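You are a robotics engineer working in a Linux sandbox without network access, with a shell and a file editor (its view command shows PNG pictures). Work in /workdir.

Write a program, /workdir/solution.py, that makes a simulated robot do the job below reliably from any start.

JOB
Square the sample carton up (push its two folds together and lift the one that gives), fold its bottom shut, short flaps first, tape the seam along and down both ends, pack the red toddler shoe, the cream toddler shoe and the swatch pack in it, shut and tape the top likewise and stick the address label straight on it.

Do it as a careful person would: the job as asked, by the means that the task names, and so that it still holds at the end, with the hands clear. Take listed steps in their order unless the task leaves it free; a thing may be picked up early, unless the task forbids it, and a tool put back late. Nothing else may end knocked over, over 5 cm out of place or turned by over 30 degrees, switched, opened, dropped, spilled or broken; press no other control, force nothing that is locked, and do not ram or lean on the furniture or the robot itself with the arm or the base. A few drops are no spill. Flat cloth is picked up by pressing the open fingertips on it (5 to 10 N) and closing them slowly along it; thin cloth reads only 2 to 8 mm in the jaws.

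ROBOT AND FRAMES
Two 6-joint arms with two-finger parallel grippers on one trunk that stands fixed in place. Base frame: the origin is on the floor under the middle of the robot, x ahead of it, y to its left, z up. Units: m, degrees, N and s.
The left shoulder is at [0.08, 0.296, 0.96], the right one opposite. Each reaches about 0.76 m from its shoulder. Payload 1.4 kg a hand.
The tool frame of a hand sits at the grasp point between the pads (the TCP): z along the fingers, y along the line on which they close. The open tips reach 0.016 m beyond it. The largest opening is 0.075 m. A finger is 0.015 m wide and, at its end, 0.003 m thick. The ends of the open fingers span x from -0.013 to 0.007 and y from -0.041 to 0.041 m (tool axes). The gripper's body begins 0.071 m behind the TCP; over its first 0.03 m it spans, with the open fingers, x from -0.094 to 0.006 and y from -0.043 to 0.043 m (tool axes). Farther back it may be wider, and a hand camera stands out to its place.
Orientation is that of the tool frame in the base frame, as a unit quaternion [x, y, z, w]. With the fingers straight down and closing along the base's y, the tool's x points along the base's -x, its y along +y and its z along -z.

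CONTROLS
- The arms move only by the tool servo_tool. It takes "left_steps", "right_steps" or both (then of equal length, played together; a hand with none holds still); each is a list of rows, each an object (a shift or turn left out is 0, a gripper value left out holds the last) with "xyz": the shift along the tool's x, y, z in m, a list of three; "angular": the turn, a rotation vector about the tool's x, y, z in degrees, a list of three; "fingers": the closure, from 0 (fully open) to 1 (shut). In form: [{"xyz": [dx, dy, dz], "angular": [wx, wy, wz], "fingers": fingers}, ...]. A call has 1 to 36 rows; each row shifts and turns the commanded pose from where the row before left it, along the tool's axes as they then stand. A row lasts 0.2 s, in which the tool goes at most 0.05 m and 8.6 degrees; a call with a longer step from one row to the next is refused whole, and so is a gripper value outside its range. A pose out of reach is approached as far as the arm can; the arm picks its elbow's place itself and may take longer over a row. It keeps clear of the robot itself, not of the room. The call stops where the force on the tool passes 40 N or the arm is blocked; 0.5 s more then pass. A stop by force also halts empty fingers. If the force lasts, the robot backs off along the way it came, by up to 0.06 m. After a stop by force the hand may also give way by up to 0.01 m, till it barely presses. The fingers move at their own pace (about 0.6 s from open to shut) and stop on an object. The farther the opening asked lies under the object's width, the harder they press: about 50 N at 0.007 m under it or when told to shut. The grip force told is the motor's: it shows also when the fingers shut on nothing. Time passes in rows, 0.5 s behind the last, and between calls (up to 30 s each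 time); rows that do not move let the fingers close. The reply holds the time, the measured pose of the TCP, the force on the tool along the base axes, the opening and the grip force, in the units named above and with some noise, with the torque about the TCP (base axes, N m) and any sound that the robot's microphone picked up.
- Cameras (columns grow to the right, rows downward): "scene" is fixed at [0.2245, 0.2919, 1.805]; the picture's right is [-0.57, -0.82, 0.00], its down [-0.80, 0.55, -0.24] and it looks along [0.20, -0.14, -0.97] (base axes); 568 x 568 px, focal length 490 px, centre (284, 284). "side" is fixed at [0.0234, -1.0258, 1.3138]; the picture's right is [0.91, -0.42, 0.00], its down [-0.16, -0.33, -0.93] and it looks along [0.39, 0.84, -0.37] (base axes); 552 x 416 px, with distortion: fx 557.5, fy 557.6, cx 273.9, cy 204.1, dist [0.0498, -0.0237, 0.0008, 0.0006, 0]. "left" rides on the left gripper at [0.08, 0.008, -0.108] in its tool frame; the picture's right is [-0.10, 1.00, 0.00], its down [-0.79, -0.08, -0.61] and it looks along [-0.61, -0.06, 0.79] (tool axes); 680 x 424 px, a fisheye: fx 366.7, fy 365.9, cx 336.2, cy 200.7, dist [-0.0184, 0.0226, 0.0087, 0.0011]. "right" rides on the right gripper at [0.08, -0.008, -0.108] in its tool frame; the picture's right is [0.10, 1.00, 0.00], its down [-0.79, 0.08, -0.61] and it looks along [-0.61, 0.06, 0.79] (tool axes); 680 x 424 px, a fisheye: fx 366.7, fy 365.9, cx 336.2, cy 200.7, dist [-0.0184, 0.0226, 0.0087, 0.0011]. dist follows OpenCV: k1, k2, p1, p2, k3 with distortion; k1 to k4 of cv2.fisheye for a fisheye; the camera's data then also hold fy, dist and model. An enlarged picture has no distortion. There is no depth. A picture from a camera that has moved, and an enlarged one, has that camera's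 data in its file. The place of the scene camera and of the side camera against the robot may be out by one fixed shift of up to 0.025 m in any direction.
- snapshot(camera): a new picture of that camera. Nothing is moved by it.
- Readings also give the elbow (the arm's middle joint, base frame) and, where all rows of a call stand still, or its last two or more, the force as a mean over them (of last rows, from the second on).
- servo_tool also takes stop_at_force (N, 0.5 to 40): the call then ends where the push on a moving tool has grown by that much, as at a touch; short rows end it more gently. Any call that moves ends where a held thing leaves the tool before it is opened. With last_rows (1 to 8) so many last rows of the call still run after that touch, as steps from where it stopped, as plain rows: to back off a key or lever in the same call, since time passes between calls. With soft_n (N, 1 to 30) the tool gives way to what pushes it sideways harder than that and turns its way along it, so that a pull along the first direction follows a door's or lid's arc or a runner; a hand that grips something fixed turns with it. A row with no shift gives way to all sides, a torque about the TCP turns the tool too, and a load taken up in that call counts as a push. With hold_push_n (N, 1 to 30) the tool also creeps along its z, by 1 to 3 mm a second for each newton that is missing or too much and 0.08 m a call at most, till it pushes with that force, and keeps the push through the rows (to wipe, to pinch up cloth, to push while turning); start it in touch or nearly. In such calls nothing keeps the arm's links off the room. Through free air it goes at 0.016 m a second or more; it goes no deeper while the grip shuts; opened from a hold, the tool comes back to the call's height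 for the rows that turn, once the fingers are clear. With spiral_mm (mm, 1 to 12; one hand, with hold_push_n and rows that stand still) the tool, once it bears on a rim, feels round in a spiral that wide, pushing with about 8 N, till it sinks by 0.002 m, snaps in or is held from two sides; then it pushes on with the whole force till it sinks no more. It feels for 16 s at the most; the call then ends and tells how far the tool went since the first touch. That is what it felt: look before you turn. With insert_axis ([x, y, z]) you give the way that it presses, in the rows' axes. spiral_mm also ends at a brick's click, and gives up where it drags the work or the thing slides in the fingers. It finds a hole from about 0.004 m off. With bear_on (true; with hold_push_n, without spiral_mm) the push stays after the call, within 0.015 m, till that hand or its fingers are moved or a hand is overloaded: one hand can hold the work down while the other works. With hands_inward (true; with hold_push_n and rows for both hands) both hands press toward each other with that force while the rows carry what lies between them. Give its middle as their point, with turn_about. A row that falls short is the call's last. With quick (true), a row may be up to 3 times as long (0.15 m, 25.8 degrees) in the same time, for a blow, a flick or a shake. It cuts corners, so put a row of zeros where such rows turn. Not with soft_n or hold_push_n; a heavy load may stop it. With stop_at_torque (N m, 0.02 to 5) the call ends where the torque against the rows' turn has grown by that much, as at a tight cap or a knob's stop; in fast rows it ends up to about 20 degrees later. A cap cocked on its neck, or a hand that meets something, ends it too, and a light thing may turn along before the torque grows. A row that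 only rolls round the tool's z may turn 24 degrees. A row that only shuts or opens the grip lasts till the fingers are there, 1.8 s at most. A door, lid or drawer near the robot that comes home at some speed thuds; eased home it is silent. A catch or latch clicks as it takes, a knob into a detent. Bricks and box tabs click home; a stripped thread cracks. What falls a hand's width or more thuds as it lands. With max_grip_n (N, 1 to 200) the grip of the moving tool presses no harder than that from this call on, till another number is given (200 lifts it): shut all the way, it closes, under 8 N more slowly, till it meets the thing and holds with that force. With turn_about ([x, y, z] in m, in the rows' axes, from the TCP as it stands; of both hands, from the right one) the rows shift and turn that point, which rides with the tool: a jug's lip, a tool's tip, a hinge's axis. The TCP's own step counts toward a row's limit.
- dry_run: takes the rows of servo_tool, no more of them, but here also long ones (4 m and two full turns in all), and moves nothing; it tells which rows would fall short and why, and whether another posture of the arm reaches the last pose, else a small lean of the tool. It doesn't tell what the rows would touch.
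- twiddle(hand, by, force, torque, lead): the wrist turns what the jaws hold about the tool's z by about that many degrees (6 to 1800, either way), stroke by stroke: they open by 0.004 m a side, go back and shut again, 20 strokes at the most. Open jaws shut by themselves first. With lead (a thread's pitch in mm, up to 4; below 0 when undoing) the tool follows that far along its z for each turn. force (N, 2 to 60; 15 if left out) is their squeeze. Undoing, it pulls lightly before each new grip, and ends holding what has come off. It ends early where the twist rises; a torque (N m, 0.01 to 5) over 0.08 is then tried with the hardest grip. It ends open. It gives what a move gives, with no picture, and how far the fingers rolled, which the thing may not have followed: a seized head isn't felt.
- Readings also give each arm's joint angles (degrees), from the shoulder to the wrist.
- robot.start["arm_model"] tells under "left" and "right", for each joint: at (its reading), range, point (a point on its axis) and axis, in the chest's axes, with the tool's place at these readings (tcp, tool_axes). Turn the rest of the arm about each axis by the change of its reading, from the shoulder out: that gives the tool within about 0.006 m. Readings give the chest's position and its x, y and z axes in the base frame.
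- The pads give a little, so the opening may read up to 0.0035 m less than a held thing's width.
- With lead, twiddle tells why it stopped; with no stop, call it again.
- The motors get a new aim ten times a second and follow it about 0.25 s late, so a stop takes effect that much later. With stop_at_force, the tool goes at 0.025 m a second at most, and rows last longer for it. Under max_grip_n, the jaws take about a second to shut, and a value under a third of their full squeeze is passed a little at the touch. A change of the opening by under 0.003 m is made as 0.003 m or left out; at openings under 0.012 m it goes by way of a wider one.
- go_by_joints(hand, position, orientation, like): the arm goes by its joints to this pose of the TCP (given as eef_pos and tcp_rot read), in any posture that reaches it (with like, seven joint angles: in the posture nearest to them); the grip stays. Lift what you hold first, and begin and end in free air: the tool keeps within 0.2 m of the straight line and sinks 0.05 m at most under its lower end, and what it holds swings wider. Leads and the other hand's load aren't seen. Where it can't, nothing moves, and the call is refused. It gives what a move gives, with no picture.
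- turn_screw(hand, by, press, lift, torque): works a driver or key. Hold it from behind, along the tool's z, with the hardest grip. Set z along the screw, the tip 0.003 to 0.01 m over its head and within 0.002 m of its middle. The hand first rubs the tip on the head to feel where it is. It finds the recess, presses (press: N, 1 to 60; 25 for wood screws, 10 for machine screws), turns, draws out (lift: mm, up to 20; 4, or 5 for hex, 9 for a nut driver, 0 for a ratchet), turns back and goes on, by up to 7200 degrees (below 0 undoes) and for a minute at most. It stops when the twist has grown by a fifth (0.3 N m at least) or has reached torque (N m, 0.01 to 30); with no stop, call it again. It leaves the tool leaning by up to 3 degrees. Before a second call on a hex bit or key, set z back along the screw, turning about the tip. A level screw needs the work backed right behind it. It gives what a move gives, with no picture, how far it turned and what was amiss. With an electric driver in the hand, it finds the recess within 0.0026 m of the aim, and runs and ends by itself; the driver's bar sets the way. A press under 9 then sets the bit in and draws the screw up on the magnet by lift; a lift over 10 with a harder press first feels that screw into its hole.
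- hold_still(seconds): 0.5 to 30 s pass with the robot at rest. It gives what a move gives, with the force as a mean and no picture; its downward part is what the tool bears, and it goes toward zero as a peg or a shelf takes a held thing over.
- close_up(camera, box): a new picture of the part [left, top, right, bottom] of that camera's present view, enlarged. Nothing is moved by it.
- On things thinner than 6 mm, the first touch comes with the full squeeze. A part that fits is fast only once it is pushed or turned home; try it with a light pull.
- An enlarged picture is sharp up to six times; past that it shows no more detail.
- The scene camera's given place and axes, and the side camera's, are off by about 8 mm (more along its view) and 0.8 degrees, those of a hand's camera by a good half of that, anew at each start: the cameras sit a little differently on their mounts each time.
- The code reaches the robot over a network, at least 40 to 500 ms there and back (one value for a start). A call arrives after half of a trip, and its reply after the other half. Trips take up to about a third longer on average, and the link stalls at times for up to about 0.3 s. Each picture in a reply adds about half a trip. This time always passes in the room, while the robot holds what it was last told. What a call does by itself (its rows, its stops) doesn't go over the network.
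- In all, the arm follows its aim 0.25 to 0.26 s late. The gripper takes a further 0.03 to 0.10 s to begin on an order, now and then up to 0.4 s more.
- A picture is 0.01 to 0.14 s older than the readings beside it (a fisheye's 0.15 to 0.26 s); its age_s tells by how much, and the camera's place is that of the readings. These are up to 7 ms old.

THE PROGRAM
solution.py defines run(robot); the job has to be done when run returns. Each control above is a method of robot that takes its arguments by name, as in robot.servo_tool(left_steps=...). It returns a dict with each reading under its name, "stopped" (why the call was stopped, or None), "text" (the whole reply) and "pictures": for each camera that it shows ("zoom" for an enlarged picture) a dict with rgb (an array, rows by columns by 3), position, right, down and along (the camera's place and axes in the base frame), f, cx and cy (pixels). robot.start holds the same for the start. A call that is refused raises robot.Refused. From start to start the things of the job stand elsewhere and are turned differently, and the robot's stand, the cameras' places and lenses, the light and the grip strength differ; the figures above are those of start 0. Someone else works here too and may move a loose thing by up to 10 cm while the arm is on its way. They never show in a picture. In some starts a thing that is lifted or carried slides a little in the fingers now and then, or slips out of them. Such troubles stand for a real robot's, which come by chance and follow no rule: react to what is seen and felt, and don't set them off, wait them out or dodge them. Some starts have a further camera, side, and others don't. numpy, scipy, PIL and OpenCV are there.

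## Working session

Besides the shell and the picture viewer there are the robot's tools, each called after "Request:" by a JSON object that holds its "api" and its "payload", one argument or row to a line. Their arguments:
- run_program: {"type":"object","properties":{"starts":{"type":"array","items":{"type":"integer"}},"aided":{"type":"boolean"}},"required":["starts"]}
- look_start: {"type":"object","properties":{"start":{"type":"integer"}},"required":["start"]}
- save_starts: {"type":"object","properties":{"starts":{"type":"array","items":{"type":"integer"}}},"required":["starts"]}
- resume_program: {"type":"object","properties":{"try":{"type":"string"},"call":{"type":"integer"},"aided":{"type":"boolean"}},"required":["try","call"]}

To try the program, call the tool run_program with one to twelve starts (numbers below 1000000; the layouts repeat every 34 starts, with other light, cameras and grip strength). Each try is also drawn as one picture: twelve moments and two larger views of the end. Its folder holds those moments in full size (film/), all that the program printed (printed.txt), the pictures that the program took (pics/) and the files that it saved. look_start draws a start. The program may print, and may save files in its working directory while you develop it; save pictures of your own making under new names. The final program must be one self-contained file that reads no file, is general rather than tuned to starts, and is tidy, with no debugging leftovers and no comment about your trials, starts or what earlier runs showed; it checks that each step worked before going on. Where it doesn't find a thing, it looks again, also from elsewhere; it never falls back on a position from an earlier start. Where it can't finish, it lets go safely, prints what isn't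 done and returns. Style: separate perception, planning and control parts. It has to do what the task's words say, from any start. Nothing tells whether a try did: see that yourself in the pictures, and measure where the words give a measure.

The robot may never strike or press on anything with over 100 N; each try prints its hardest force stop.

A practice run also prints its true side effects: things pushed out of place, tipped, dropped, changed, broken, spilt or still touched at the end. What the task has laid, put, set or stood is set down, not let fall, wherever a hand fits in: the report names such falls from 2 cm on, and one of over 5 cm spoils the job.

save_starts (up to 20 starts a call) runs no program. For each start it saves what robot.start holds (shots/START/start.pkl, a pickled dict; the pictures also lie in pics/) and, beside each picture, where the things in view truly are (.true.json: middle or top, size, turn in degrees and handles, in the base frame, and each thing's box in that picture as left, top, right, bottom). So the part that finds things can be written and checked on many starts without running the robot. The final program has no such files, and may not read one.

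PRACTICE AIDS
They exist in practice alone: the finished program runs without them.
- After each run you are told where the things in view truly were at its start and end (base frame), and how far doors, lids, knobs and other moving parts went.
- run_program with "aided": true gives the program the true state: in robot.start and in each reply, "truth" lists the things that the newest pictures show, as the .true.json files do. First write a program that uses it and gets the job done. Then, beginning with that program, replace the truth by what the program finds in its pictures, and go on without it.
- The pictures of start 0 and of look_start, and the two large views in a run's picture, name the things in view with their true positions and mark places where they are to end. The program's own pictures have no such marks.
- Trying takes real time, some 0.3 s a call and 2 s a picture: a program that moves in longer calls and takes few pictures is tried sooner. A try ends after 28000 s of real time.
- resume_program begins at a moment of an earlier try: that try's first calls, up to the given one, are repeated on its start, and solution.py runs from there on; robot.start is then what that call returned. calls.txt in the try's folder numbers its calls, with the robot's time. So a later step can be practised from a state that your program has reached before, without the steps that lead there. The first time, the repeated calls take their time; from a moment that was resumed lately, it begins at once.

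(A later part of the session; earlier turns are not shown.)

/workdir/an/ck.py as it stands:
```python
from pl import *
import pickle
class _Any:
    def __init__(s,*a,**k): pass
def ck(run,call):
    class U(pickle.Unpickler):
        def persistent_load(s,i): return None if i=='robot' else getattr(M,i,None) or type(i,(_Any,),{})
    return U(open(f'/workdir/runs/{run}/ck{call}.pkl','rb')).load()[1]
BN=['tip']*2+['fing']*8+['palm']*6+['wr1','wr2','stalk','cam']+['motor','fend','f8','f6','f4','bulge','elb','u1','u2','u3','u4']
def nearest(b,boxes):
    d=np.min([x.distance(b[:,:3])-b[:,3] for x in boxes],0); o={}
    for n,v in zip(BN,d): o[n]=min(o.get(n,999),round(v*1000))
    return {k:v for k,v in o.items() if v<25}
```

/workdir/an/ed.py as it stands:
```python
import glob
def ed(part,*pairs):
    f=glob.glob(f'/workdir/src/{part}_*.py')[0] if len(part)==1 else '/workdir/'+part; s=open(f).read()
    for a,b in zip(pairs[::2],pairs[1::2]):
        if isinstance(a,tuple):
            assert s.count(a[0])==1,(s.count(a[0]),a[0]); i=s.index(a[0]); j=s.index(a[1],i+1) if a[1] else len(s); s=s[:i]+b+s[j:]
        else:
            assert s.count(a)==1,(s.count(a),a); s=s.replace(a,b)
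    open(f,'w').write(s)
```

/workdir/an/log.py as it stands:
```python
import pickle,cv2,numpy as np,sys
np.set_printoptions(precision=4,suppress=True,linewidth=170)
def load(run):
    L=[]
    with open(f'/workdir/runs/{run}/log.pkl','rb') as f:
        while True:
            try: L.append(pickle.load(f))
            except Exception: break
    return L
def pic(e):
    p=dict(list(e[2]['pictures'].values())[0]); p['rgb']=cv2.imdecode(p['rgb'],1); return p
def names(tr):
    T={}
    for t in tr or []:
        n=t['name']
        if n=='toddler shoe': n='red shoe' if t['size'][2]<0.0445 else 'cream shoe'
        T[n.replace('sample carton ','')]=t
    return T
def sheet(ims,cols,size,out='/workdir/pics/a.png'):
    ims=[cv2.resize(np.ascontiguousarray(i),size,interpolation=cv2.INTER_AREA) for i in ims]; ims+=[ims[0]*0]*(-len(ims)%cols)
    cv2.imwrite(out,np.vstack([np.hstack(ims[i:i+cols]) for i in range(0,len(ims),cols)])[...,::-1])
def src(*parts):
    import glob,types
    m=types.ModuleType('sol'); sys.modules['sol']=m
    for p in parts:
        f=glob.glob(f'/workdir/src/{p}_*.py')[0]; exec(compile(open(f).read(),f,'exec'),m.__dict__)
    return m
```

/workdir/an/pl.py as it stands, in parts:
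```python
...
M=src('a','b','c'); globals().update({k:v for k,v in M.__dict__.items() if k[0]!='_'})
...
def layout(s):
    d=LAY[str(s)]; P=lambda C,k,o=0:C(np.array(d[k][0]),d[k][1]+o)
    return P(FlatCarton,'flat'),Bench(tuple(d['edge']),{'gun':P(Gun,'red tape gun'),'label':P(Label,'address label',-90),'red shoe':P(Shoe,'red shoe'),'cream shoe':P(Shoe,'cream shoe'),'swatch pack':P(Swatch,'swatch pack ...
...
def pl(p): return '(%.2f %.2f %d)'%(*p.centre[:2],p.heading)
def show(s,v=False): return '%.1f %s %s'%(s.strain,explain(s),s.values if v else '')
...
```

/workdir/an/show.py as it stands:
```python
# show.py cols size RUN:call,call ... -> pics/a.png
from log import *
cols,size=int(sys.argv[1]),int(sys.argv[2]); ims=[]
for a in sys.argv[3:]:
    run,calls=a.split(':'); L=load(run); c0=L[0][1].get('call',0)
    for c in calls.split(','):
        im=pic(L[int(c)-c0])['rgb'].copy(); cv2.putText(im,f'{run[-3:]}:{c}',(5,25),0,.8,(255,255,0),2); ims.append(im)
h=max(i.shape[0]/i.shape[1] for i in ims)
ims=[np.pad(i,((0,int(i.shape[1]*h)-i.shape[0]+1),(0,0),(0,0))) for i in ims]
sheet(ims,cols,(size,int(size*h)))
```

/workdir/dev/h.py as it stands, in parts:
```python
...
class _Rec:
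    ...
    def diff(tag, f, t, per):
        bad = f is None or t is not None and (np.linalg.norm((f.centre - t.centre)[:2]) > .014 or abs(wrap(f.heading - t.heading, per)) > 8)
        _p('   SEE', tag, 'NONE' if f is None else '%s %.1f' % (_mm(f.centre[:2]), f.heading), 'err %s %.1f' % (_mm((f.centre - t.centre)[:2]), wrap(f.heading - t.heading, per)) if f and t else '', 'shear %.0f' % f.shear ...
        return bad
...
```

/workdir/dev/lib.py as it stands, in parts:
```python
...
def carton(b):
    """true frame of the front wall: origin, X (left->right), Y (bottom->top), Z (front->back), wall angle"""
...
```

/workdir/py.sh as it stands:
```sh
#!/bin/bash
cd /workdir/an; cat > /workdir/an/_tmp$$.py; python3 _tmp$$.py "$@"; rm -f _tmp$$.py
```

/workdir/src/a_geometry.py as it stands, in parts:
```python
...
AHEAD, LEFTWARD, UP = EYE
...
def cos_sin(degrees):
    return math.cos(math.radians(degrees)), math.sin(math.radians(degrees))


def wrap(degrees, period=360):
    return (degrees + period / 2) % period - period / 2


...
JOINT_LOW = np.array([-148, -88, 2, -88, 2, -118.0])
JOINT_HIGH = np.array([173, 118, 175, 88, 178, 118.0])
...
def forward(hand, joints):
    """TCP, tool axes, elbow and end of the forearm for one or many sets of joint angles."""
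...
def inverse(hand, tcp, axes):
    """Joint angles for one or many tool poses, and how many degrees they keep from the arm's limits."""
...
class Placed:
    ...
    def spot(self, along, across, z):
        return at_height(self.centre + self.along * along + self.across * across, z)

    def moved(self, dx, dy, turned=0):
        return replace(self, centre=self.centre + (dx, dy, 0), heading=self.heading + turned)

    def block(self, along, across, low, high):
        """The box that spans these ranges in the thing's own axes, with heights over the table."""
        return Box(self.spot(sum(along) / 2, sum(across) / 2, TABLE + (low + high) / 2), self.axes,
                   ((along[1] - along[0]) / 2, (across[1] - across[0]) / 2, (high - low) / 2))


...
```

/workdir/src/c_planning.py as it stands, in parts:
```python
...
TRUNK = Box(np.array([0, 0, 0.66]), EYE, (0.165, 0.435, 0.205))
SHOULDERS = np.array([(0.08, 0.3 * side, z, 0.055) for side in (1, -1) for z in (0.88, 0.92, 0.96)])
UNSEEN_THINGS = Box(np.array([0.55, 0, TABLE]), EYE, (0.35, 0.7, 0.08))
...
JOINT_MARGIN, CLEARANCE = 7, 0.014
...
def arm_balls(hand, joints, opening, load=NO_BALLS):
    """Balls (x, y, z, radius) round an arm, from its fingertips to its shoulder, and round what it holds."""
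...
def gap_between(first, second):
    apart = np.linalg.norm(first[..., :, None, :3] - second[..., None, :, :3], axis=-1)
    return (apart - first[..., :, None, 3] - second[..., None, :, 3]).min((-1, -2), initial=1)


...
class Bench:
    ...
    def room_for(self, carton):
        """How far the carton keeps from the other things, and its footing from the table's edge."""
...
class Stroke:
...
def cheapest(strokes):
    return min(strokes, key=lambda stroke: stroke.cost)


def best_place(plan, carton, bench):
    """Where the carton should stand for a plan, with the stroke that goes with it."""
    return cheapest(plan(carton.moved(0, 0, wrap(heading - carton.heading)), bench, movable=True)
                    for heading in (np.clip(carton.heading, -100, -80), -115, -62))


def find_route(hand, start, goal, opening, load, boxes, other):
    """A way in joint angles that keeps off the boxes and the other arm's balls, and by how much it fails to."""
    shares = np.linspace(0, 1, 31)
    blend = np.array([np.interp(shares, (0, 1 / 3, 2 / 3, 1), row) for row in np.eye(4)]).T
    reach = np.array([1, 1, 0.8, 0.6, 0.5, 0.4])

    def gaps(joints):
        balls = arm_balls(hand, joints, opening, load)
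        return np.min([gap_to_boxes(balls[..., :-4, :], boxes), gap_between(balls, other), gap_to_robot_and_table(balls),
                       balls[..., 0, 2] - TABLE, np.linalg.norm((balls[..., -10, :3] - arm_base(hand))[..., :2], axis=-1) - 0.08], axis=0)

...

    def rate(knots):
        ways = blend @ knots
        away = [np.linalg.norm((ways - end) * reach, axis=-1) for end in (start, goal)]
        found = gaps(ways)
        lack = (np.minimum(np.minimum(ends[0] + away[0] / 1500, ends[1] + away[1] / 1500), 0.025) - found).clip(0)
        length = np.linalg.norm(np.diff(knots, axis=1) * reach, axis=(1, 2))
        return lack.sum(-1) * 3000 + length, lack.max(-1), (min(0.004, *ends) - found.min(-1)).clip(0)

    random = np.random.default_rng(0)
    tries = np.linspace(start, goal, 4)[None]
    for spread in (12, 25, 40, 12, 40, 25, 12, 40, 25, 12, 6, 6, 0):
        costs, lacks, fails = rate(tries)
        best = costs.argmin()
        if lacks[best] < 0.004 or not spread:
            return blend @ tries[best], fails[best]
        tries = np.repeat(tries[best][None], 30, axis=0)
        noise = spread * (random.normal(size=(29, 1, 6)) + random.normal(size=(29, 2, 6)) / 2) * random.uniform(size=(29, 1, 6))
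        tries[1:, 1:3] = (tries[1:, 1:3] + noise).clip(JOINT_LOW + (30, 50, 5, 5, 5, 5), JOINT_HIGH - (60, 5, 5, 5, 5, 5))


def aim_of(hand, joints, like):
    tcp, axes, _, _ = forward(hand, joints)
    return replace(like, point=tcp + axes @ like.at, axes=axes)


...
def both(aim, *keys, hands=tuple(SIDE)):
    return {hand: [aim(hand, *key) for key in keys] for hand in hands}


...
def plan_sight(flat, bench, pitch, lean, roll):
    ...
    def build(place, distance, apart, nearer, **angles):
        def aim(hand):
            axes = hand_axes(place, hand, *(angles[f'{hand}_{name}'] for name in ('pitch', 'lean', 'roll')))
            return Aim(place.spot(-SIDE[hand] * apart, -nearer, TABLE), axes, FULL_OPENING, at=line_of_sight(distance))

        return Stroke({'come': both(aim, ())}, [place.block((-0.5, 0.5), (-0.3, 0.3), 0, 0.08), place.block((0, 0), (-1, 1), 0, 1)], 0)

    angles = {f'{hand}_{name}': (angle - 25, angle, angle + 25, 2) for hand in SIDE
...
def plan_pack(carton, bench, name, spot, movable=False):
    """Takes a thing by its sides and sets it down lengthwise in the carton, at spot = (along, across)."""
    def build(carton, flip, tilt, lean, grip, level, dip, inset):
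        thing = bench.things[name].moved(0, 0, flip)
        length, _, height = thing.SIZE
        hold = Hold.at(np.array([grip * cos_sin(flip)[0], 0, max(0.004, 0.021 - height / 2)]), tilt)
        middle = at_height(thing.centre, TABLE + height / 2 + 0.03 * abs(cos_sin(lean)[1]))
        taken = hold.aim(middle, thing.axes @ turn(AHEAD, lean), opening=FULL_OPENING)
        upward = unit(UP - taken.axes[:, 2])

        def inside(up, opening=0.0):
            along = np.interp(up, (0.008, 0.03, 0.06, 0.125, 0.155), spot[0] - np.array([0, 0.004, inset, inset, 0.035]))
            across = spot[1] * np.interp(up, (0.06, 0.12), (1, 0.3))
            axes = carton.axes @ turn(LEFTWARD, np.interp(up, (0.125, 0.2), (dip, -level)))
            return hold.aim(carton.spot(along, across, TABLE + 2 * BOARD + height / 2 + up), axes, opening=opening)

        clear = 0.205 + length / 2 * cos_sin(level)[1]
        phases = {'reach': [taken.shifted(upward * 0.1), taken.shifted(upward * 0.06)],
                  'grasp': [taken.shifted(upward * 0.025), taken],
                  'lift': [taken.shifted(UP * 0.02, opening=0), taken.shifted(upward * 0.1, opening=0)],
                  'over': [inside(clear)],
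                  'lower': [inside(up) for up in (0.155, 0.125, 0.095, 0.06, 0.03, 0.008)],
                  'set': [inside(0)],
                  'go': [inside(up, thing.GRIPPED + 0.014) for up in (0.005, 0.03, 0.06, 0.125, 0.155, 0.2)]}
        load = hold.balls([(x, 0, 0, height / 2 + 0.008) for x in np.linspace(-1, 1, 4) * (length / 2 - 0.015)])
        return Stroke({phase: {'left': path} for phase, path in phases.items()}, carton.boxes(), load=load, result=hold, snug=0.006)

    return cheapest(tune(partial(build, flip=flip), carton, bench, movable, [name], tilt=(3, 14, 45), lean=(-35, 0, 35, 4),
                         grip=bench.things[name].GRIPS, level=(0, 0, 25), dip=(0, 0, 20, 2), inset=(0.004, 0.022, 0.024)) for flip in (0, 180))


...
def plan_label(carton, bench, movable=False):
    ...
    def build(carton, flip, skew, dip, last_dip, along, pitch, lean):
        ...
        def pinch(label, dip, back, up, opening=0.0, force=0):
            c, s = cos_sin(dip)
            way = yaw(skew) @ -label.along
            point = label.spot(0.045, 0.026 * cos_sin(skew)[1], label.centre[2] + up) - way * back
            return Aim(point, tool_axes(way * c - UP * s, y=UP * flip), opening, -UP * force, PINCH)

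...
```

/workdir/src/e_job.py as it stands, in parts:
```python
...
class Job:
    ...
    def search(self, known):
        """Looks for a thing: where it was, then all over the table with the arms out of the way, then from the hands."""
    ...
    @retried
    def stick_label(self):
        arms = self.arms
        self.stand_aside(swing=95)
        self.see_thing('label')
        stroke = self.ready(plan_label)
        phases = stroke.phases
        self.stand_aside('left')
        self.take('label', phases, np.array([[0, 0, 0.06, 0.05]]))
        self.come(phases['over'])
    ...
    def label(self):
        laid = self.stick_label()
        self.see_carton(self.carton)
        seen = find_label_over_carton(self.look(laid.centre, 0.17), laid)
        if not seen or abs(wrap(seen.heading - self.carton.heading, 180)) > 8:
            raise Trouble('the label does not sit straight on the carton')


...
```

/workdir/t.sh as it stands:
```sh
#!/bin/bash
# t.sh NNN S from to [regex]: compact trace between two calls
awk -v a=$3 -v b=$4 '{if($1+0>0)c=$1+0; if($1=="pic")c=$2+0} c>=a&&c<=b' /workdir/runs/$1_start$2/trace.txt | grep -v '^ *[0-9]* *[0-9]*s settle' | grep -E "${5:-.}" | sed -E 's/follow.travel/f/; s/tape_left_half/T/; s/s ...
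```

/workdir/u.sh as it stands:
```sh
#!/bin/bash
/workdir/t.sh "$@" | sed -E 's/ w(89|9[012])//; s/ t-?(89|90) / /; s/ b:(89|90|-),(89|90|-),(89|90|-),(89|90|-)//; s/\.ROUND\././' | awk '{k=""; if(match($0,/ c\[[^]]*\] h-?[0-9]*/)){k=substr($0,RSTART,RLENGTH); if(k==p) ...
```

```bash
cd /workdir && python3 an/show.py 2 600 050_start41:467,471; sed -n 176,233p src/b_perception.py; sed -n 257,400p src/b_perception.py
```

```text
def find_flat_carton(look):
    mask = look.clean(look.card, 0.002, 0.005)
    for _, place, length, width in look.patches(look.clean(mask, 0.02), TABLE + 0.01, 0.05):
        if abs(length - 2 * FlatCarton.HALF) < 0.04 and abs(width - HEIGHT - 2 * FLAP) < 0.04:
            def slot_brightness(flat):
                return min(look.at(look.bright, [flat.spot(along, across, TABLE + 0.012) for across in (-0.11, -0.08, 0.08, 0.11)]).mean()
                           for along in WIDTH - flat.HALF + np.arange(-0.02, 0.02, 0.001))

            flat = min((FlatCarton(place.centre, wrap(place.heading + half)) for half in (0, 180)), key=slot_brightness)
            x, agreement = look.fit(mask, lambda x: nudged(flat, x).boxes(), 3)
            if agreement > 0.6:
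                return nudged(flat, x)
    return None


def find_carton(look, *states):
    """The flat or squared carton, in that one of the states which fits best; their places need only be rough."""
    mask = look.clean(look.card if isinstance(states[0], FlatCarton) else look.brown, 0.002, 0.005)
    mask = np.any([part for part, *_ in look.patches(mask, TABLE, 0.003)] or [mask], axis=0)
    bulk = next(blobs(look.clean(next(blobs(mask), mask), 0.03)), None)
    if bulk is None:
        return None

    def middle(image):
        return look.view.on_level(np.argwhere(image).mean(0)[::-1], TABLE + 0.1)

    def fit(start):
        sheared = isinstance(start, Carton) and start.lower == OPEN and start.upper != SHUT

        def varied(x):
            return replace(nudged(start, x), shear=start.shear + x[3]) if sheared else nudged(start, x)

        x, agreement = look.fit(mask, lambda x: varied(x).boxes(), 3 + sheared)
        covered = look.view.silhouette(varied(x).boxes()) & ~look.hidden
        return agreement * (agreement > 0.62 and (mask | look.dark | look.reddish)[covered].mean() > 0.88 and top_agrees(look, varied(x))), varied(x)

    offsets = [(middle(bulk) - middle(look.view.silhouette(state.boxes())))[:2] for state in states]
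    for share, turned in [(0, 0)] + [(1, turned) for turned in (0, 15, -15, 35, -35, 60, -60, 90)]:
        agreement, carton = max((fit(state.moved(*offset * share, turned)) for state, offset in zip(states, offsets)), key=lambda found: found[0])
        if agreement:
            return carton
    return None


def top_agrees(look, carton):
    """With one end shut, a lying carton has nearly the outline of a standing one; its top is plain, theirs taped or hollow."""
    if isinstance(carton, FlatCarton) or {carton.upper, carton.lower} != {OPEN, SHUT}:
        return True
    z = TABLE + (WIDTH + 2 * BOARD if carton.lying else HEIGHT + FLAP)
    spots = [carton.spot(along, across, z) for along in np.linspace(-0.11, 0.11, 23) for across in np.linspace(-0.075, 0.04, 6)]
    darker, brighter = np.percentile(look.at(look.bright, spots)[look.at(look.hidden, spots) < 0.5], (15, 85))
    shaded, has_tape = darker < 0.45 * brighter, np.mean(taped(look, carton, z)) > 0.4
    if carton.lying:
        return not shaded and not has_tape
    return has_tape or carton.upper == OPEN



def as_shoe(look, mask, insole=None):
    """The part of a mask that has the size of a shoe and covers the insole, which shows at the heel's end."""
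    for part, place, length, width in look.patches(mask, TABLE + 0.02, 0.0035):
        if 0.125 < length < 0.16 and 0.041 < width < 0.068 and in_reach(place) and (insole is None or part[insole].mean() > 0.8):
            points = look.view.on_level(np.argwhere(part)[:, ::-1], TABLE + 0.02)[:, :2]
            shoe = Shoe(place.centre, heading_of(np.linalg.eigh(np.cov(points.T))[1][:, 1]))
            shoe = replace(shoe, centre=shoe.centre + shoe.across * ((points.mean(0) - shoe.centre[:2]) @ shoe.across[:2]))
            opening = ~look.reddish if insole is None else insole
            return max((shoe, shoe.moved(0, 0, 180)), key=lambda shoe: look.at(opening, [
                shoe.spot(-back, aside, TABLE + 0.03) for back in np.linspace(0.01, 0.055, 10) for aside in (-0.008, 0, 0.008)]).mean())
    return None


def find_red_shoe(look):
    insoles = look.brown, look.brown & look.clean(look.reddish, gaps=0.025)
    return next(filter(None, (as_shoe(look, look.clean(look.clean(look.reddish | insole, gaps=0.004), 0.004)) for insole in insoles)), None)


def find_cream_shoe(look):
    """Its brown insole tells where it is; a little more yellow than the table, or a sharp edge, tells its outline."""
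    yellow = cv2.GaussianBlur(look.yellow, (0, 0), 1.5)
    edge = np.abs(cv2.GaussianBlur(look.bright, (0, 0), 3) - look.bright)
    for insole, place, length, width in look.patches(look.clean(look.brown, 0.002, 0.002), TABLE + 0.025, 0.0005):
        rim = morph(insole, cv2.MORPH_DILATE, 0.008 / look.view.pixel_size(place.centre)) & ~insole
        if length < 0.095 and width < 0.045 and length > 1.6 * width and in_reach(place) and look.reddish[rim].mean() < 0.1:
            table = np.median(look.at(yellow, place.centre + turn(UP, np.arange(0, 360, 10)) @ (0.07, 0, 0)))
            for step, sharp in itertools.product((0.04, 0.03, 0.055, 0.022), (0.06, 0.035)):
                shoe = as_shoe(look, look.clean(np.any(list(itertools.islice(blobs(look.clean(
                    (yellow > table + step) | (edge > sharp) | insole, gaps=0.002)), 12)), axis=0), 0.007), insole)
                if shoe:
                    return shoe
    return None


def find_swatch(look):
    """The pack is blue at both ends of its white band."""
    mask = look.clean(look.blue, 0.002)
    ends = [patch for patch in look.patches(mask, TABLE + Swatch.SIZE[2], 0.0003) if in_reach(patch[1]) and patch[2] < 0.09]
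    for first, second in itertools.combinations_with_replacement(ends, 2):
        hull = cv2.convexHull(np.argwhere(first[0] | second[0])[:, ::-1].astype(np.int32))
        both = cv2.fillConvexPoly(np.zeros(mask.shape, np.uint8), hull, 1)
        _, place, length, width = next(look.patches(both, TABLE + Swatch.SIZE[2]))
        if abs(length - Swatch.SIZE[0]) < 0.012 and abs(width - Swatch.SIZE[1]) < 0.012:
            return Swatch(place.centre, place.heading)
    return None


def find_label_on_feeder(look):
    """The label is the bright tongue that reaches into the dark top of the feeder."""
    top = TABLE + Label.FEEDER_HEIGHT
    dark = look.clean(look.dark, 0.004)
    for part, place, length, width in look.patches(dark, top, 0.004):
        if not (length < 0.19 and width > 0.1 and in_reach(place)):
            continue
        hull = cv2.fillConvexPoly(np.zeros(dark.shape, np.uint8), cv2.convexHull(np.argwhere(part)[:, ::-1].astype(np.int32)), 1)
        for _, tongue, _, _ in look.patches(look.clean((hull > 0) & ~part, 0.01), top, 0.004):
            labels = [Label(tongue.centre, wrap(tongue.heading + quarter)) for quarter in (0, 90, 180, 270)]
            label = min(labels, key=lambda label: look.at(part, [label.spot(out, aside, top) for out in (0.046, 0.051, 0.056)
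                                                                 for aside in (-0.02, 0, 0.02)]).mean())
            label = replace(label, centre=label.spot(0.012, 0, top))
            free_end = look.view.silhouette([label.block((0.025, 0.1), (-0.07, 0.07), 0.074, 0.076)])
            shown = copy.copy(look)
            shown.hidden = look.hidden | free_end
            x, agreement = shown.fit(~part, lambda x: nudged(label, x).sheet(), 3, reach=0.006)
            if agreement > 0.75:
                return nudged(label, x)
    return None


def find_label_over_carton(look, expected):
    white = (look.red + look.yellow < 0.18) & (look.bright > 0.5) & look.clean(look.brown, gaps=0.05)
    mask = look.clean(look.clean(white, gaps=0.004), 0.004)
    x, agreement = look.fit(mask, lambda x: nudged(expected, x).sheet(), 3)
    return nudged(expected, x) if agreement > 0.55 else None


def is_background(views):
    """Whether a point of the tool shows the table in a hand's first view and card in its second, rather than a held thing."""
    first, second = (cv2.getRectSubPix(view.rgb, (15, 9), view.project(point).tolist()).mean((0, 1)) + 4 for view, point in views)
    red, _, blue = second / first
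    return blue < 0.6 and red > 1.2 * blue


def find_table_edge(look):
    """The table's front edge, as x = slope * y + offset."""
    xs, ys = np.arange(0.55, 0.1, -0.004), np.arange(-0.26, 0.1, 0.02)
    covered = look.clean((look.bright > 0.62) | look.brown | look.reddish, gaps=0.01)
    ends = np.array([xs[np.argmin(np.r_[look.at(covered, [(x, y, TABLE) for x in xs[:-1]]) > 0.5, False])] for y in ys])
    slope = np.median((ends[8:] - ends[:-8]) / (ys[8:] - ys[:-8]))
    return slope, np.median(ends - slope * ys)


def find_fingertips(looks, camera):
    """The open fingertips in a hand's camera (placed in the tool frame): the top of what is dark in all of its looks."""
    fingers = morph(np.max([look.bright for look in looks], axis=0) < 0.42, cv2.MORPH_OPEN, 1)
    expected = camera.project(Calibration.FINGERTIPS)
    rows, columns = np.nonzero(np.any([part for part in itertools.islice(blobs(fingers), 2) if part[-60:].any()] or [fingers], axis=0))
    tips = []
    for column, _ in expected:
        near = np.abs(columns - column) < 70
        if not near.any():
            return None
        end = near & (rows < rows[near].min() + 3)
        tips.append((columns[end].mean(), rows[near].min() - 0.5))
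    return np.array(tips) if np.abs(tips - expected).max() < 65 else None


class Calibration:
    """Finds the errors of the arms' readings and of the cameras' places from the flat carton's outline in many looks."""
    FINGERTIPS = np.array([[0.005, -0.039, 0.016], [0.005, 0.039, 0.016]])
    FLAT_SPREAD = [0.03, 0.03, 3]
    SCENE_SPREAD = [0.014] * 3 + [0.6] * 3 + [1]
    HAND_SPREAD = [0.8, 0.8, 0.8, 2.5, 2.5, 2.5] + [0.006] * 3 + [0.005, 0.005, 0.011] + [0.4] * 3 + [1]

    def __init__(self, flat, scene_look, hand_looks):
        """hand_looks holds for each hand a list of (look, joint angles)."""
        self.start, self.scene_look, self.hand_looks = flat, scene_look, hand_looks
        self.spread = np.array(self.FLAT_SPREAD + self.SCENE_SPREAD + self.HAND_SPREAD * 2)
        self.cameras, self.tips = {}, {}
        for hand, looks in hand_looks.items():
            view, (tcp, axes, _, _) = looks[0][0].view, forward(hand, looks[0][1])
            self.cameras[hand] = view.placed(axes.T @ (view.origin - tcp), axes.T @ view.axes)
            self.tips[hand] = find_fingertips([look for look, _ in looks], self.cameras[hand])
        self.looks = [scene_look] + [look for hand in SIDE for look, _ in hand_looks[hand]]
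        self._unpack(np.zeros(len(self.spread)))
        self.distances = [signed_distance(self._carton_mask(look)) for look in self.looks]

    def _carton_mask(self, look):
        expected = look.view.silhouette(self.start.boxes())
        mask = morph(morph(look.card, cv2.MORPH_OPEN, 3), cv2.MORPH_CLOSE, 5)
        return np.any([part for part in itertools.islice(blobs(mask), 4) if expected[part].mean() > 0.4] or [mask], axis=0)

    def _unpack(self, x):
        flat, scene, *hands = np.split(x * self.spread, (3, 10, 26))
        self.flat = self.start.moved(*flat)
        self.scene_error = scene[:3], from_rotvec(scene[3:6])
        view = self.scene_look.view
        self.views = [view.placed(view.origin + scene[:3], self.scene_error[1] @ view.axes)]
        self.arm_error, self.mount_error, self.tip_misfit, self.spills = {}, {}, [], [scene[6]]
        for hand, values in zip(SIDE, hands):
            offsets, shift, slide, twist, spill = np.split(values, (6, 9, 12, 15))
            self.spills += [*spill] * len(self.hand_looks[hand])
            self.arm_error[hand] = offsets, shift
```

View /workdir/pics/a.png

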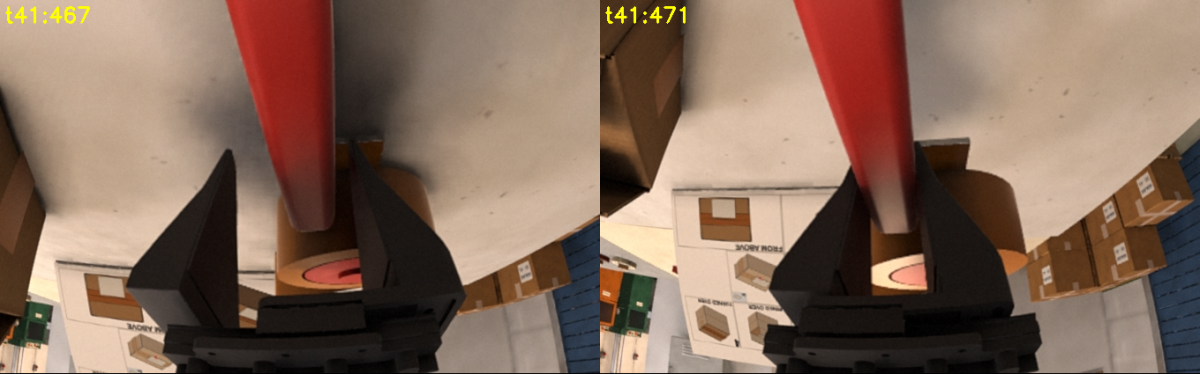

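```bash
cd /workdir && ./u.sh 051 68 527 600 | sed -E 's/ [bt]:[-0-9,]*//g; s/stick_label/L/' | cut -c1-118 | grep -v aside; ./u.sh 051 71 305 340 | sed -E 's/ [bt]:[-0-9,]*//g' | cut -c1-118| grep -v aside;  grep -h BG runs/051_start{68,73}/trace.txt | tr -d '\n'
```

```text
 pic 527 
=== 15 stick the label on (call 527, real 1712s)
 pic 529 
 SEE label [502 -327] -174.3 err [-2 -9] -0.3 
 PLAN strain 0.03
531 f.come r[3 -1 2] c[496 -75 792] h76 
532 come.take r[-4 4 -1] 
535 take.GRASP r[-2 2 -2] 
538 grip right 0.000 -> 0.0043 ('address label', True, 'in tool', '[2 11 57]', 'at', '[504 -319 818]', -84.0, 0)
540 take.LIFT r[20 1 62] H[1 5 57] y-90 t22 
541 f.come r[-15 46 56] c[422 71 792] h79 H[-17 -4 54] y-21 t38 
 pic 544 
 SEE label over [3 -15 z-62 t3 NONE 
 pic 545 
546 L.LAY r[-10 9 -22] c[387 83 792] h64 H[-16 3 54] y-22 t31 
549 L.TOUCH r[-7 3 -25]f2 H[-18 1 49] y-19 t32 
551 f.come l[2 1 -1] H[-17 1 49] y-18 t31 
552 come.L l[3 -2 5] H[-17 1 49] y-18 t31 
554 L.PIN l[4 -6 11]f6 H[-17 2 49] y-18 t31 
555 grip right 0.011 -> 0.0111 ('address label', True, 'in tool', '[-45 -9 33]', 'at', '[489 -86 849]', -23.0, 35)
556 L.GO r[22 -36 10] 
558 L.DAB l[0 -4 12] c[385 84 792] h64 
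 pic 560 
 SEE carton 0.3s [385 77] -116.3 
 pic 561 
 SEE label over [120 154 z-31 t1 NONE 
TROUBLE the label does not sit straight on the carton
!! FAILED 15 stick the label on Trouble('the label does not sit straight on the carton')
 pic 562  scene
 pic 305 
 SEE carton 0.2s [409 -122] -88.3 err [6 5] -0.3 
 pic 307 
 SEE red shoe [365 246] 357.0 err [6 2] 1.0 
 PLAN strain 1.75
309 f.come l[1 -3 1] c[403 -126 792] h-87 
310 come.take l[3 -3 5] 
312 take.GRASP l[-1 1 0] c[404 -126 792] h-87 
313 grip left 0.000 -> 0.0366 ('red shoe', True, 'in tool', '[9 -9 3]', 'at', '[360 237 762]', -9.0, 0)
315 take.LIFT l[3 -2 1] c[403 -126 792] h-87 H[9 -5 5] y-10 t0 
 pic 316  left
317 f.come l[2 0 0] H[3 -5 12] y-96 t6 
 pic 318  left
 BG [316. 73.] [0.69 0.63 0.58]
319 pack l[0 -3 2] H[3 -6 12] y-95 t2 
320 pack l[0 0 0] H[4 -5 11] y-95 t2 
321 pack l[5 -1 -10] H[2 -7 12] y-96 t2 
322 pack l[12 6 -43] H[1 -8 11] y-94 t2 
!! Trying again: the red shoe does not go in.
323 draw_back.let_go l[13 -18 36] r[-2 -2 1] H[2 -8 14] y-94 t2 
325 f.come l[-5 -3 20] H[9 -8 5] y-11 t1 
326 come.put_back.let_go l[2 -1 17] H[9 -8 5] y-11 t0 
329 put_back.let_go l[-6 0 -3] H[9 -6 5] y-10 t0 
330 grip left 0.075 -> 0.0751 ('red shoe', True, 'in tool', '[6 -7 5]', 'at', '[363 240 762]', -10.0, 0)
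331 put_back.let_go l[-7 0 -6] 
 pic 333 
 SEE carton 0.2s [409 -122] -88.4 err [6 4] -0.3 
 pic 335 
 SEE red shoe NONE 
 pic 337 
 SEE red shoe NONE 
 pic 338 
 SEE red shoe NONE 
 pic 339 
 SEE red shoe NONE 
 pic 340 
   BG [332. 121.] [0.48 0.46 0.39]   BG [332. 121.] [0.39 0.37 0.37]   BG [324.  45.] [0.94 0.73 0.71]   BG [325.  55.] [0.42 0.4  0.38]   BG [328. 122.] [0.29 0.27 0.17]   BG [333. 152.] [0.52 0.5  0.47]   BG [321.  52.] [0.59 0.56 0.55]   BG [325.  74.] [0.6  0.59 0.59]
```

```bash
cd /workdir && grep -h "grip right 0.000.*label" runs/0{50,51}*/trace.txt | grep -v "0.003" | cut -c1-110; ./py.sh <<'E'
from log import *
ims=[pic(load('051_start71')[335])['rgb'],pic(load('051_start68')[529])['rgb'],pic(load('051_start68')[544])['rgb']]
h=ims[1].shape[0]; ims[1]=ims[1][h//4:3*h//4,h//4:3*h//4]
L=load('051_start73'); 
tr=open('../runs/051_start73/trace.txt').read().splitlines(); i=[k for k,l in enumerate(tr) if 'BG' in l][0]; cs=[int(l.split()[1]) for l in tr[i-4:i] if 'pic' in l]
two=[pic(L[c])['rgb'][:300,140:540].copy() for c in cs]
for t in two: cv2.circle(t,(328,122),8,(0,255,0),1)
sheet(ims+[np.vstack(two)],4,(400,400))
T=names(load('051_start68')[529][2]['truth']); print(T['label feeder'],T['address label'])
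E
```

```text
581 grip right 0.000 -> 0.0003 ('address label', True, 'in tool', '[-7 9 57]', 'at', '[586 -396 820]', -77.0, 
538 grip right 0.000 -> 0.0043 ('address label', True, 'in tool', '[2 11 57]', 'at', '[504 -319 818]', -84.0, 
582 grip right 0.000 -> 0.0004 ('address label', True, 'in tool', '[-6 21 44]', 'at', '[348 -452 826]', -95.0,
501 grip right 0.000 -> 0.0003 ('address label', True, 'in tool', '[-10 8 42]', 'at', '[591 -348 820]', -106.0Traceback (most recent call last):
  File "/workdir/an/_tmp9189.py", line 9, in <module>
    T=names(load('051_start68')[529][2]['truth']); print(T['label feeder'],T['address label'])
                                                         ~^^^^^^^^^^^^^^^^
KeyError: 'label feeder'
```

View /workdir/pics/a.png

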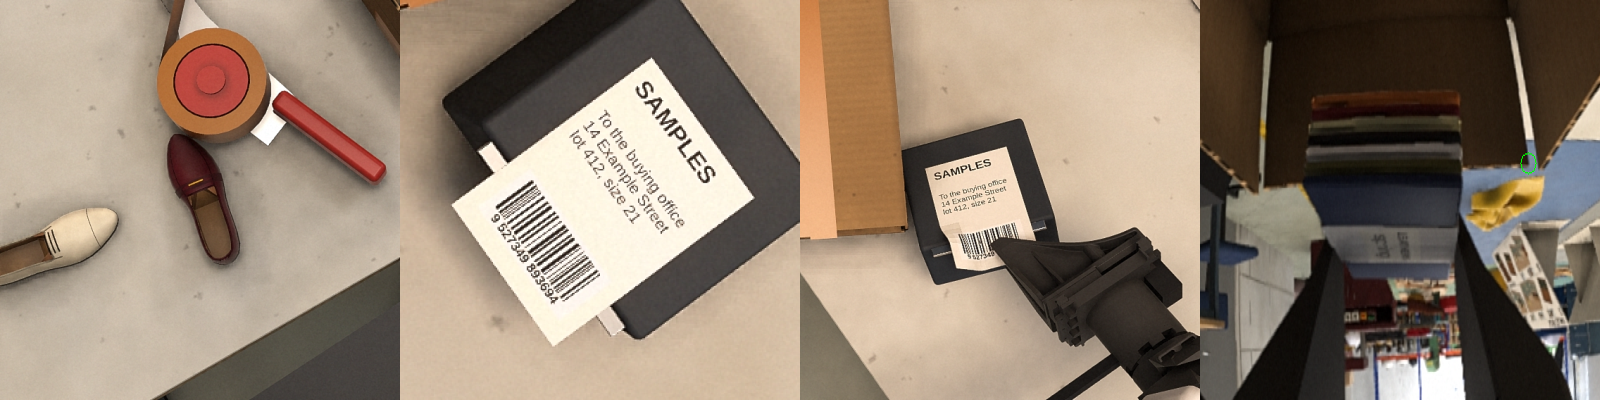

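```bash
cd /workdir && grep -h "=== 10" runs/051_start{71,83}/trace.txt; ./py.sh <<'E'
from ck import *
import re
for s in (71,83):
    c=re.search(r'=== 10.*call (\d+)',open('../runs/051_start%d/trace.txt'%s).read())[1]; j=ck('051_start%d'%s,c)
    print(pl(j.carton),{k:pl(v) for k,v in j.bench.things.items()})
    ch=M.cheapest; M.cheapest=list
    for s in plan_pack(j.carton,j.bench,'red shoe',(.041,.034)): print(round(s.cost,1),show(s,1))
    M.cheapest=ch
for n in range(34):
    f,b=layout(n); print(n,' '.join(pl(b.things[k]) for k in ('gun','red shoe','cream shoe','swatch pack')))
E
```

```text
=== 10 pack the red shoe (call 274, real 862s)
=== 10 pack the red shoe (call 279, real 900s)
(0.40 -0.12 -89) {'gun': '(0.42 0.16 21)', 'label': '(0.35 -0.44 176)', 'red shoe': '(0.35 0.25 359)', 'cream shoe': '(0.41 0.40 258)'}
11.0 1.8 l:work@lower 1.8 l:rt@reach 0.8 {'tilt': 33.0, 'lean': 5.0, 'grip': -0.003, 'level': 7.0, 'dip': 0.018, 'inset': 0.024, 'flip': 0}
54.7 4.1 l:q6=-140@grasp 4.1 l:gun@grasp 1.5 l:work@set 0.7 {'tilt': 40.0, 'lean': -35.0, 'grip': -0.024, 'level': 6.0, 'dip': 0.001, 'inset': 0.009, 'flip': 180}
(0.40 -0.12 -95) {'gun': '(0.44 0.15 5)', 'label': '(0.43 -0.40 151)', 'red shoe': '(0.65 0.37 7)', 'cream shoe': '(0.29 0.40 71)'}
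10.8 1.7 l:work@lower 1.7 {'tilt': 36.0, 'lean': 0.0, 'grip': -0.003, 'level': 7.0, 'dip': 1.0, 'inset': 0.024, 'flip': 0}
673.9 13.4 l:reach@reach 13.4 l:work@lower 2.2 {'tilt': 17.0, 'lean': -2.0, 'grip': -0.012, 'level': 17.0, 'dip': 0.002, 'inset': 0.023, 'flip': 180}
0 (0.49 0.26 16) (0.40 0.37 8) (0.40 0.51 98) (0.49 0.47 -108)
1 (0.43 0.11 4) (0.37 0.26 -2) (0.34 0.36 159) (0.55 0.31 -155)
2 (0.51 0.14 8) (0.45 0.27 -1) (0.41 0.41 123) (0.65 0.28 -148)
3 (0.42 0.13 7) (0.34 0.25 -1) (0.40 0.39 -99) (0.49 0.27 -94)
4 (0.59 0.19 3) (0.53 0.36 -160) (0.54 0.51 174) (0.67 0.37 -167)
5 (0.50 0.15 9) (0.40 0.42 2) (0.38 0.32 11) (0.58 0.35 60)
6 (0.41 0.15 9) (0.43 0.28 -4) (0.47 0.44 127) (0.31 0.47 -150)
7 (0.51 0.23 15) (0.40 0.51 -162) (0.42 0.39 -142) (0.62 0.43 -39)
8 (0.42 0.23 10) (0.32 0.35 1) (0.54 0.47 -95) (0.45 0.46 -164)
9 (0.49 0.14 7) (0.39 0.26 -6) (0.56 0.30 -11) (0.37 0.37 -173)
10 (0.41 0.11 4) (0.32 0.30 175) (0.48 0.31 55) (0.62 0.23 16)
11 (0.47 0.16 14) (0.38 0.33 -4) (0.40 0.45 105) (0.60 0.44 135)
12 (0.43 0.18 13) (0.43 0.33 5) (0.31 0.41 174) (0.66 0.31 22)
13 (0.42 0.23 12) (0.31 0.38 2) (0.29 0.52 -63) (0.49 0.48 136)
14 (0.51 0.16 3) (0.44 0.29 -5) (0.57 0.35 166) (0.43 0.47 52)
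15 (0.45 0.15 7) (0.65 0.37 7) (0.30 0.41 74) (0.40 0.34 37)
16 (0.43 0.16 11) (0.35 0.29 3) (0.28 0.42 75) (0.55 0.35 -28)
17 (0.50 0.18 7) (0.49 0.31 -1) (0.45 0.43 82) (0.62 0.40 119)
18 (0.50 0.14 6) (0.42 0.26 -2) (0.51 0.39 136) (0.64 0.30 -94)
19 (0.48 0.21 5) (0.41 0.35 2) (0.43 0.48 -149) (0.58 0.45 51)
20 (0.52 0.12 9) (0.52 0.39 7) (0.48 0.29 -10) (0.63 0.28 -14)
21 (0.44 0.26 19) (0.37 0.40 19) (0.38 0.57 -112) (0.52 0.48 26)
22 (0.47 0.14 -2) (0.33 0.42 -54) (0.52 0.45 161) (0.54 0.32 -171)
23 (0.47 0.15 10) (0.39 0.27 2) (0.36 0.42 -87) (0.52 0.39 -117)
24 (0.49 0.27 11) (0.40 0.36 9) (0.34 0.50 -35) (0.51 0.42 116)
25 (0.50 0.09 -7) (0.40 0.22 5) (0.37 0.37 76) (0.57 0.24 -36)
26 (0.41 0.14 3) (0.34 0.26 -6) (0.38 0.35 152) (0.58 0.32 -162)
27 (0.45 0.24 13) (0.36 0.35 5) (0.31 0.50 77) (0.59 0.42 -163)
28 (0.44 0.26 16) (0.36 0.42 -171) (0.41 0.54 -136) (0.57 0.50 -94)
29 (0.42 0.17 12) (0.29 0.32 15) (0.34 0.43 160) (0.48 0.40 -76)
30 (0.49 0.20 6) (0.35 0.47 89) (0.61 0.46 -174) (0.65 0.34 78)
31 (0.49 0.16 9) (0.41 0.33 -8) (0.68 0.41 -156) (0.45 0.51 17)
32 (0.46 0.19 15) (0.46 0.35 17) (0.31 0.36 -65) (0.42 0.45 -6)
33 (0.48 0.16 5) (0.41 0.28 -3) (0.39 0.43 3) (0.65 0.36 126)
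```

```bash
cd /workdir && ./py.sh <<'E'
from ed import ed
ed('c',
"def build(carton, flip, tilt, lean, grip, level, dip, inset):","def build(carton, flip, tilt, inner_tilt, lean, grip, level, inset):",
"np.interp(up, (0.125, 0.2), (dip, -level)))","tilt - inner_tilt - np.interp(up, (0.14, 0.2), (0, level)))",
"clear = 0.205 + length / 2 * cos_sin(level)[1]","clear = 0.205 + length / 2 * abs(cos_sin(tilt - inner_tilt - level)[1])",
"tilt=(3, 14, 45), lean=(-35, 0, 35, 4),\n                         grip=bench.things[name].GRIPS, level=(0, 0, 25), dip=(0, 0, 20, 2), inset=(0.004, 0.022, 0.024)) for flip in (0, 180))",
"tilt=(0, 14, 42, 2), inner_tilt=(3, 14, 22),\n                         lean=(-35, 0, 35, 4), grip=bench.things[name].GRIPS, level=(0, 0, 25), inset=(0.004, 0.022, 0.024))\n                    for flip in (0, 180))",
'''"""Takes a thing by its sides and sets it down lengthwise in the carton, at spot = (along, across)."""''',
'''"""Takes a thing by its sides and sets it down lengthwise in the carton, at spot = (along, across).
    If the hand has to be more upright in there than at the grip, one end lands first and the thing swivels in the jaws."""''',
("def best_place(plan, carton, bench):","\n\ndef find_route"),'''def best_place(plan, carton, bench):
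    """Where the carton should stand for a plan and can be brought to, with the stroke that goes with it."""
    def rated(heading):
        stroke = plan(carton.moved(0, 0, wrap(heading - carton.heading)), bench, movable=True)
        way = np.r_[(stroke.place.centre - carton.centre)[:2], stroke.place.heading - carton.heading]
        rooms = np.array([bench.room_for(carton.moved(*way * share))[1] for share in np.linspace(0, 1, 7)])
        squeeze = max(min(rooms[0], CLEARANCE) - rooms.min(), 0) / CLEARANCE
        return replace(stroke, cost=stroke.cost + np.sum((way / (0.3, 0.3, 70)) ** 2) + 3 * squeeze ** 2)

    return cheapest(map(rated, (np.clip(carton.heading, -100, -80), -115, -62)))
''',
("    def rate(knots):","\n\ndef aim_of"),'''    def rate(knots):
        ways = blend @ knots
        away = [np.linalg.norm((ways - end) * reach, axis=-1) for end in (start, goal)]
        found, tcps = gaps(ways), forward(hand, ways)[0]
        lack = (np.minimum(np.minimum(ends[0] + away[0] / 1500, ends[1] + away[1] / 1500), 0.025) - found).clip(0)
        length = np.linalg.norm(np.diff(knots, axis=1) * reach, axis=(1, 2)) + 200 * np.linalg.norm(np.diff(tcps, axis=1), axis=-1).sum(-1)
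        return (lack * (1000 + 3e5 * lack)).sum(-1) + length, lack.max(-1), (min(0.004, *ends) - found.min(-1)).clip(0)

    random = np.random.default_rng(0)
    straight = np.linspace(start, goal, 4)
    tcps, axes, _, _ = forward(hand, straight)
    tries = np.repeat(straight[None], 7, axis=0)
    tries[1:, 1:3] = [inverse(hand, np.linspace(tcps[0], tcps[3], 4) + UP * lift, axes)[0][1:3] for lift in np.linspace(0, 0.2, 6)]
    for spread in (12, 25, 40, 12, 40, 25, 12, 6, 25, 12, 6, 3, 0):
        tries[1:, 1:3] = tries[1:, 1:3].clip(JOINT_LOW + (30, 50, 5, 5, 5, 5), JOINT_HIGH - (60, 5, 5, 5, 5, 5))
        costs, lacks, fails = rate(tries)
        best = costs.argmin()
        if lacks[best] < 0.004 and len(tries) == 7 or not spread:
            return blend @ tries[best], fails[best]
        tries = straight + (tries[best] - straight) * np.r_[1, random.uniform(0.6, 1.1, 29)][:, None, None]
        tries[1:, 1:3] += spread * (random.normal(size=(29, 1, 6)) + random.normal(size=(29, 2, 6)) / 2) * random.uniform(size=(29, 1, 6))
''',
"""            point = label.spot(0.045, 0.026 * cos_sin(skew)[1], label.centre[2] + up) - way * back
""","""            point = label.spot(0.046 + 0.006 * abs(cos_sin(skew)[1]), 0.026 * cos_sin(skew)[1], label.centre[2] + up) - way * back
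""",
"[place.block((-0.5, 0.5), (-0.3, 0.3), 0, 0.08), place.block((0, 0), (-1, 1), 0, 1)], 0)","\n                      [place.block((-0.5, 0.5), (-0.3, 0.3), 0, 0.08), place.block((-0.012, 0.012), (-1, 1), 0, 1), ROUND_TRUNK], 0)",
"SHOULDERS = ","ROUND_TRUNK = replace(TRUNK, half=(0.185, 0.45, 0.225))\nSHOULDERS = ")
s=open('../src/c_planning.py').read().replace("both(aim, ())}, \n","both(aim, ())},\n"); open('../src/c_planning.py','w').write(s)
E
./u.sh 051 74 1 40 | grep -v pic | head -12; ./py.sh <<'E'
from ck import *
import re
for s in (71,83):
    c=re.search(r'=== 10.*call (\d+)',open('../runs/051_start%d/trace.txt'%s).read())[1]; j=ck('051_start%d'%s,c)
    print(show(plan_pack(j.carton,j.bench,'red shoe',(.041,.034)),1))
j=ck('051_start70',32); b=best_place(plan_square,j.carton,j.bench); print(pl(b.place),show(b))
L=load('051_start74')
for i,e in enumerate(L[:30]):
    for t in e[2].get('text','').splitlines():
        if 'reach' in t:
            h=t.split()[0]; q=np.delete(e[2][h+'_joint angles'],2); b=arm_balls(h,q,.075); print(i,t[50:],q,nearest(b[:-9],[TRUNK]),gap_between(b[:-8],SHOULDERS),gap_between(b[:-9],b[-4:]))
E
```

```text
1 f.aside l[-1 0 -2] r[-2 -1 1] 
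3 f.come l[2 -1 3] r[-11 3 -10] c[331 -111 747] h-89 t0 w2 
8 f.come l[4 21 8] r[-1 -13 2] t0 w2 
!! Trying again: the aim is out of reach.
11 draw_back.let_go.survey l[-13 14 45] r[0 0 0] t0 w2 
12 f.aside l[0 0 0] r[-12 -351 163] t0 w2 
TROUBLE the aim is out of reach
!! FAILED 0 find the things Blocked('the aim is out of reach')
2.5 l:reach@lower 2.5 l:work@set 2.4 {'tilt': 11.0, 'inner_tilt': 22.0, 'lean': 0.0, 'grip': -0.024, 'level': 18.0, 'inset': 0.024, 'flip': 0}
2.8 l:reach@lower 2.8 l:work@set 2.3 {'tilt': 20.0, 'inner_tilt': 22.0, 'lean': -4.0, 'grip': -0.024, 'level': 24.0, 'inset': 0.024, 'flip': 0}
(0.46 -0.14 -84) 0.0  
3 arm can: row 31 (row 31: the arm would meet the robot's body; short by 0.005 m and 1.0 degrees) [ 31.4 -50.  164.7  29.7  84.4  30.7] {'tip': 21, 'fing': 13} 0.006522027476047146 0.022084045292654127
4 arm can: row 2 (row 2: the arm would meet the robot's body; short by 0.01 m and 2.0 degrees) [ 31.4 -48.9 164.7  29.7  83.7  30.9] {'tip': 17, 'fing': 10} 0.007184967130679898 0.022138457137216634
5 arm can: row 2 (row 2: the arm would meet the robot's body; short by 0.005 m and 1.0 degrees) [ 31.5 -49.8 164.7  29.7  84.   31.1] {'tip': 20, 'fing': 12} 0.007618201807128681 0.022654698785097134
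8 arm can: row 2 (row 2: the arm would meet the robot's body; short by 0.008 m and 3.0 degrees) [ 31.2 -48.9 164.7  29.8  83.8  31. ] {'tip': 18, 'fing': 10} 0.00724195754895228 0.02220098473589375
9 arm can: row 1 (row 1: the arm would meet the robot's body; short by 0.021 m and 6.0 degrees) [ 31.3 -49.4 164.7  29.8  83.9  31. ] {'tip': 19, 'fing': 11} 0.007284585520076173 0.022287494554272903
10 rm can: row 1 (row 1: the arm would meet the robot's body; short by 0.02 m and 6.0 degrees) [ 65.3  -5.  152.7  -5.9  99.7  54.5] {'tip': 10, 'fing': -3, 'palm': 18, 'cam': 4} 0.08950333422835294 0.09074336056069623
10 arm can: row 1 (row 1: the arm would meet the robot's body; short by 0.021 m and 7.0 degrees) [ 31.3 -49.4 164.7  29.8  83.9  31. ] {'tip': 19, 'fing': 11} 0.007284585520076173 0.022287494554272903
11 arm can: row 3 (row 3: the arm would meet the robot's body; short by 0.017 m and 1.0 degrees) [ 31.3 -49.4 164.7  29.8  83.9  31. ] {'tip': 19, 'fing': 11} 0.007284585520076173 0.022287494554272903
12 rm can: row 2 (row 2: the arm would meet the robot's body; short by 0.024 m and 1.0 degrees) [ 65.2  -1.8 153.2 -11.  100.6  54. ] {'tip': 16, 'fing': 0, 'palm': 9, 'cam': -7} 0.08767587916252834 0.08910720263746688
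```

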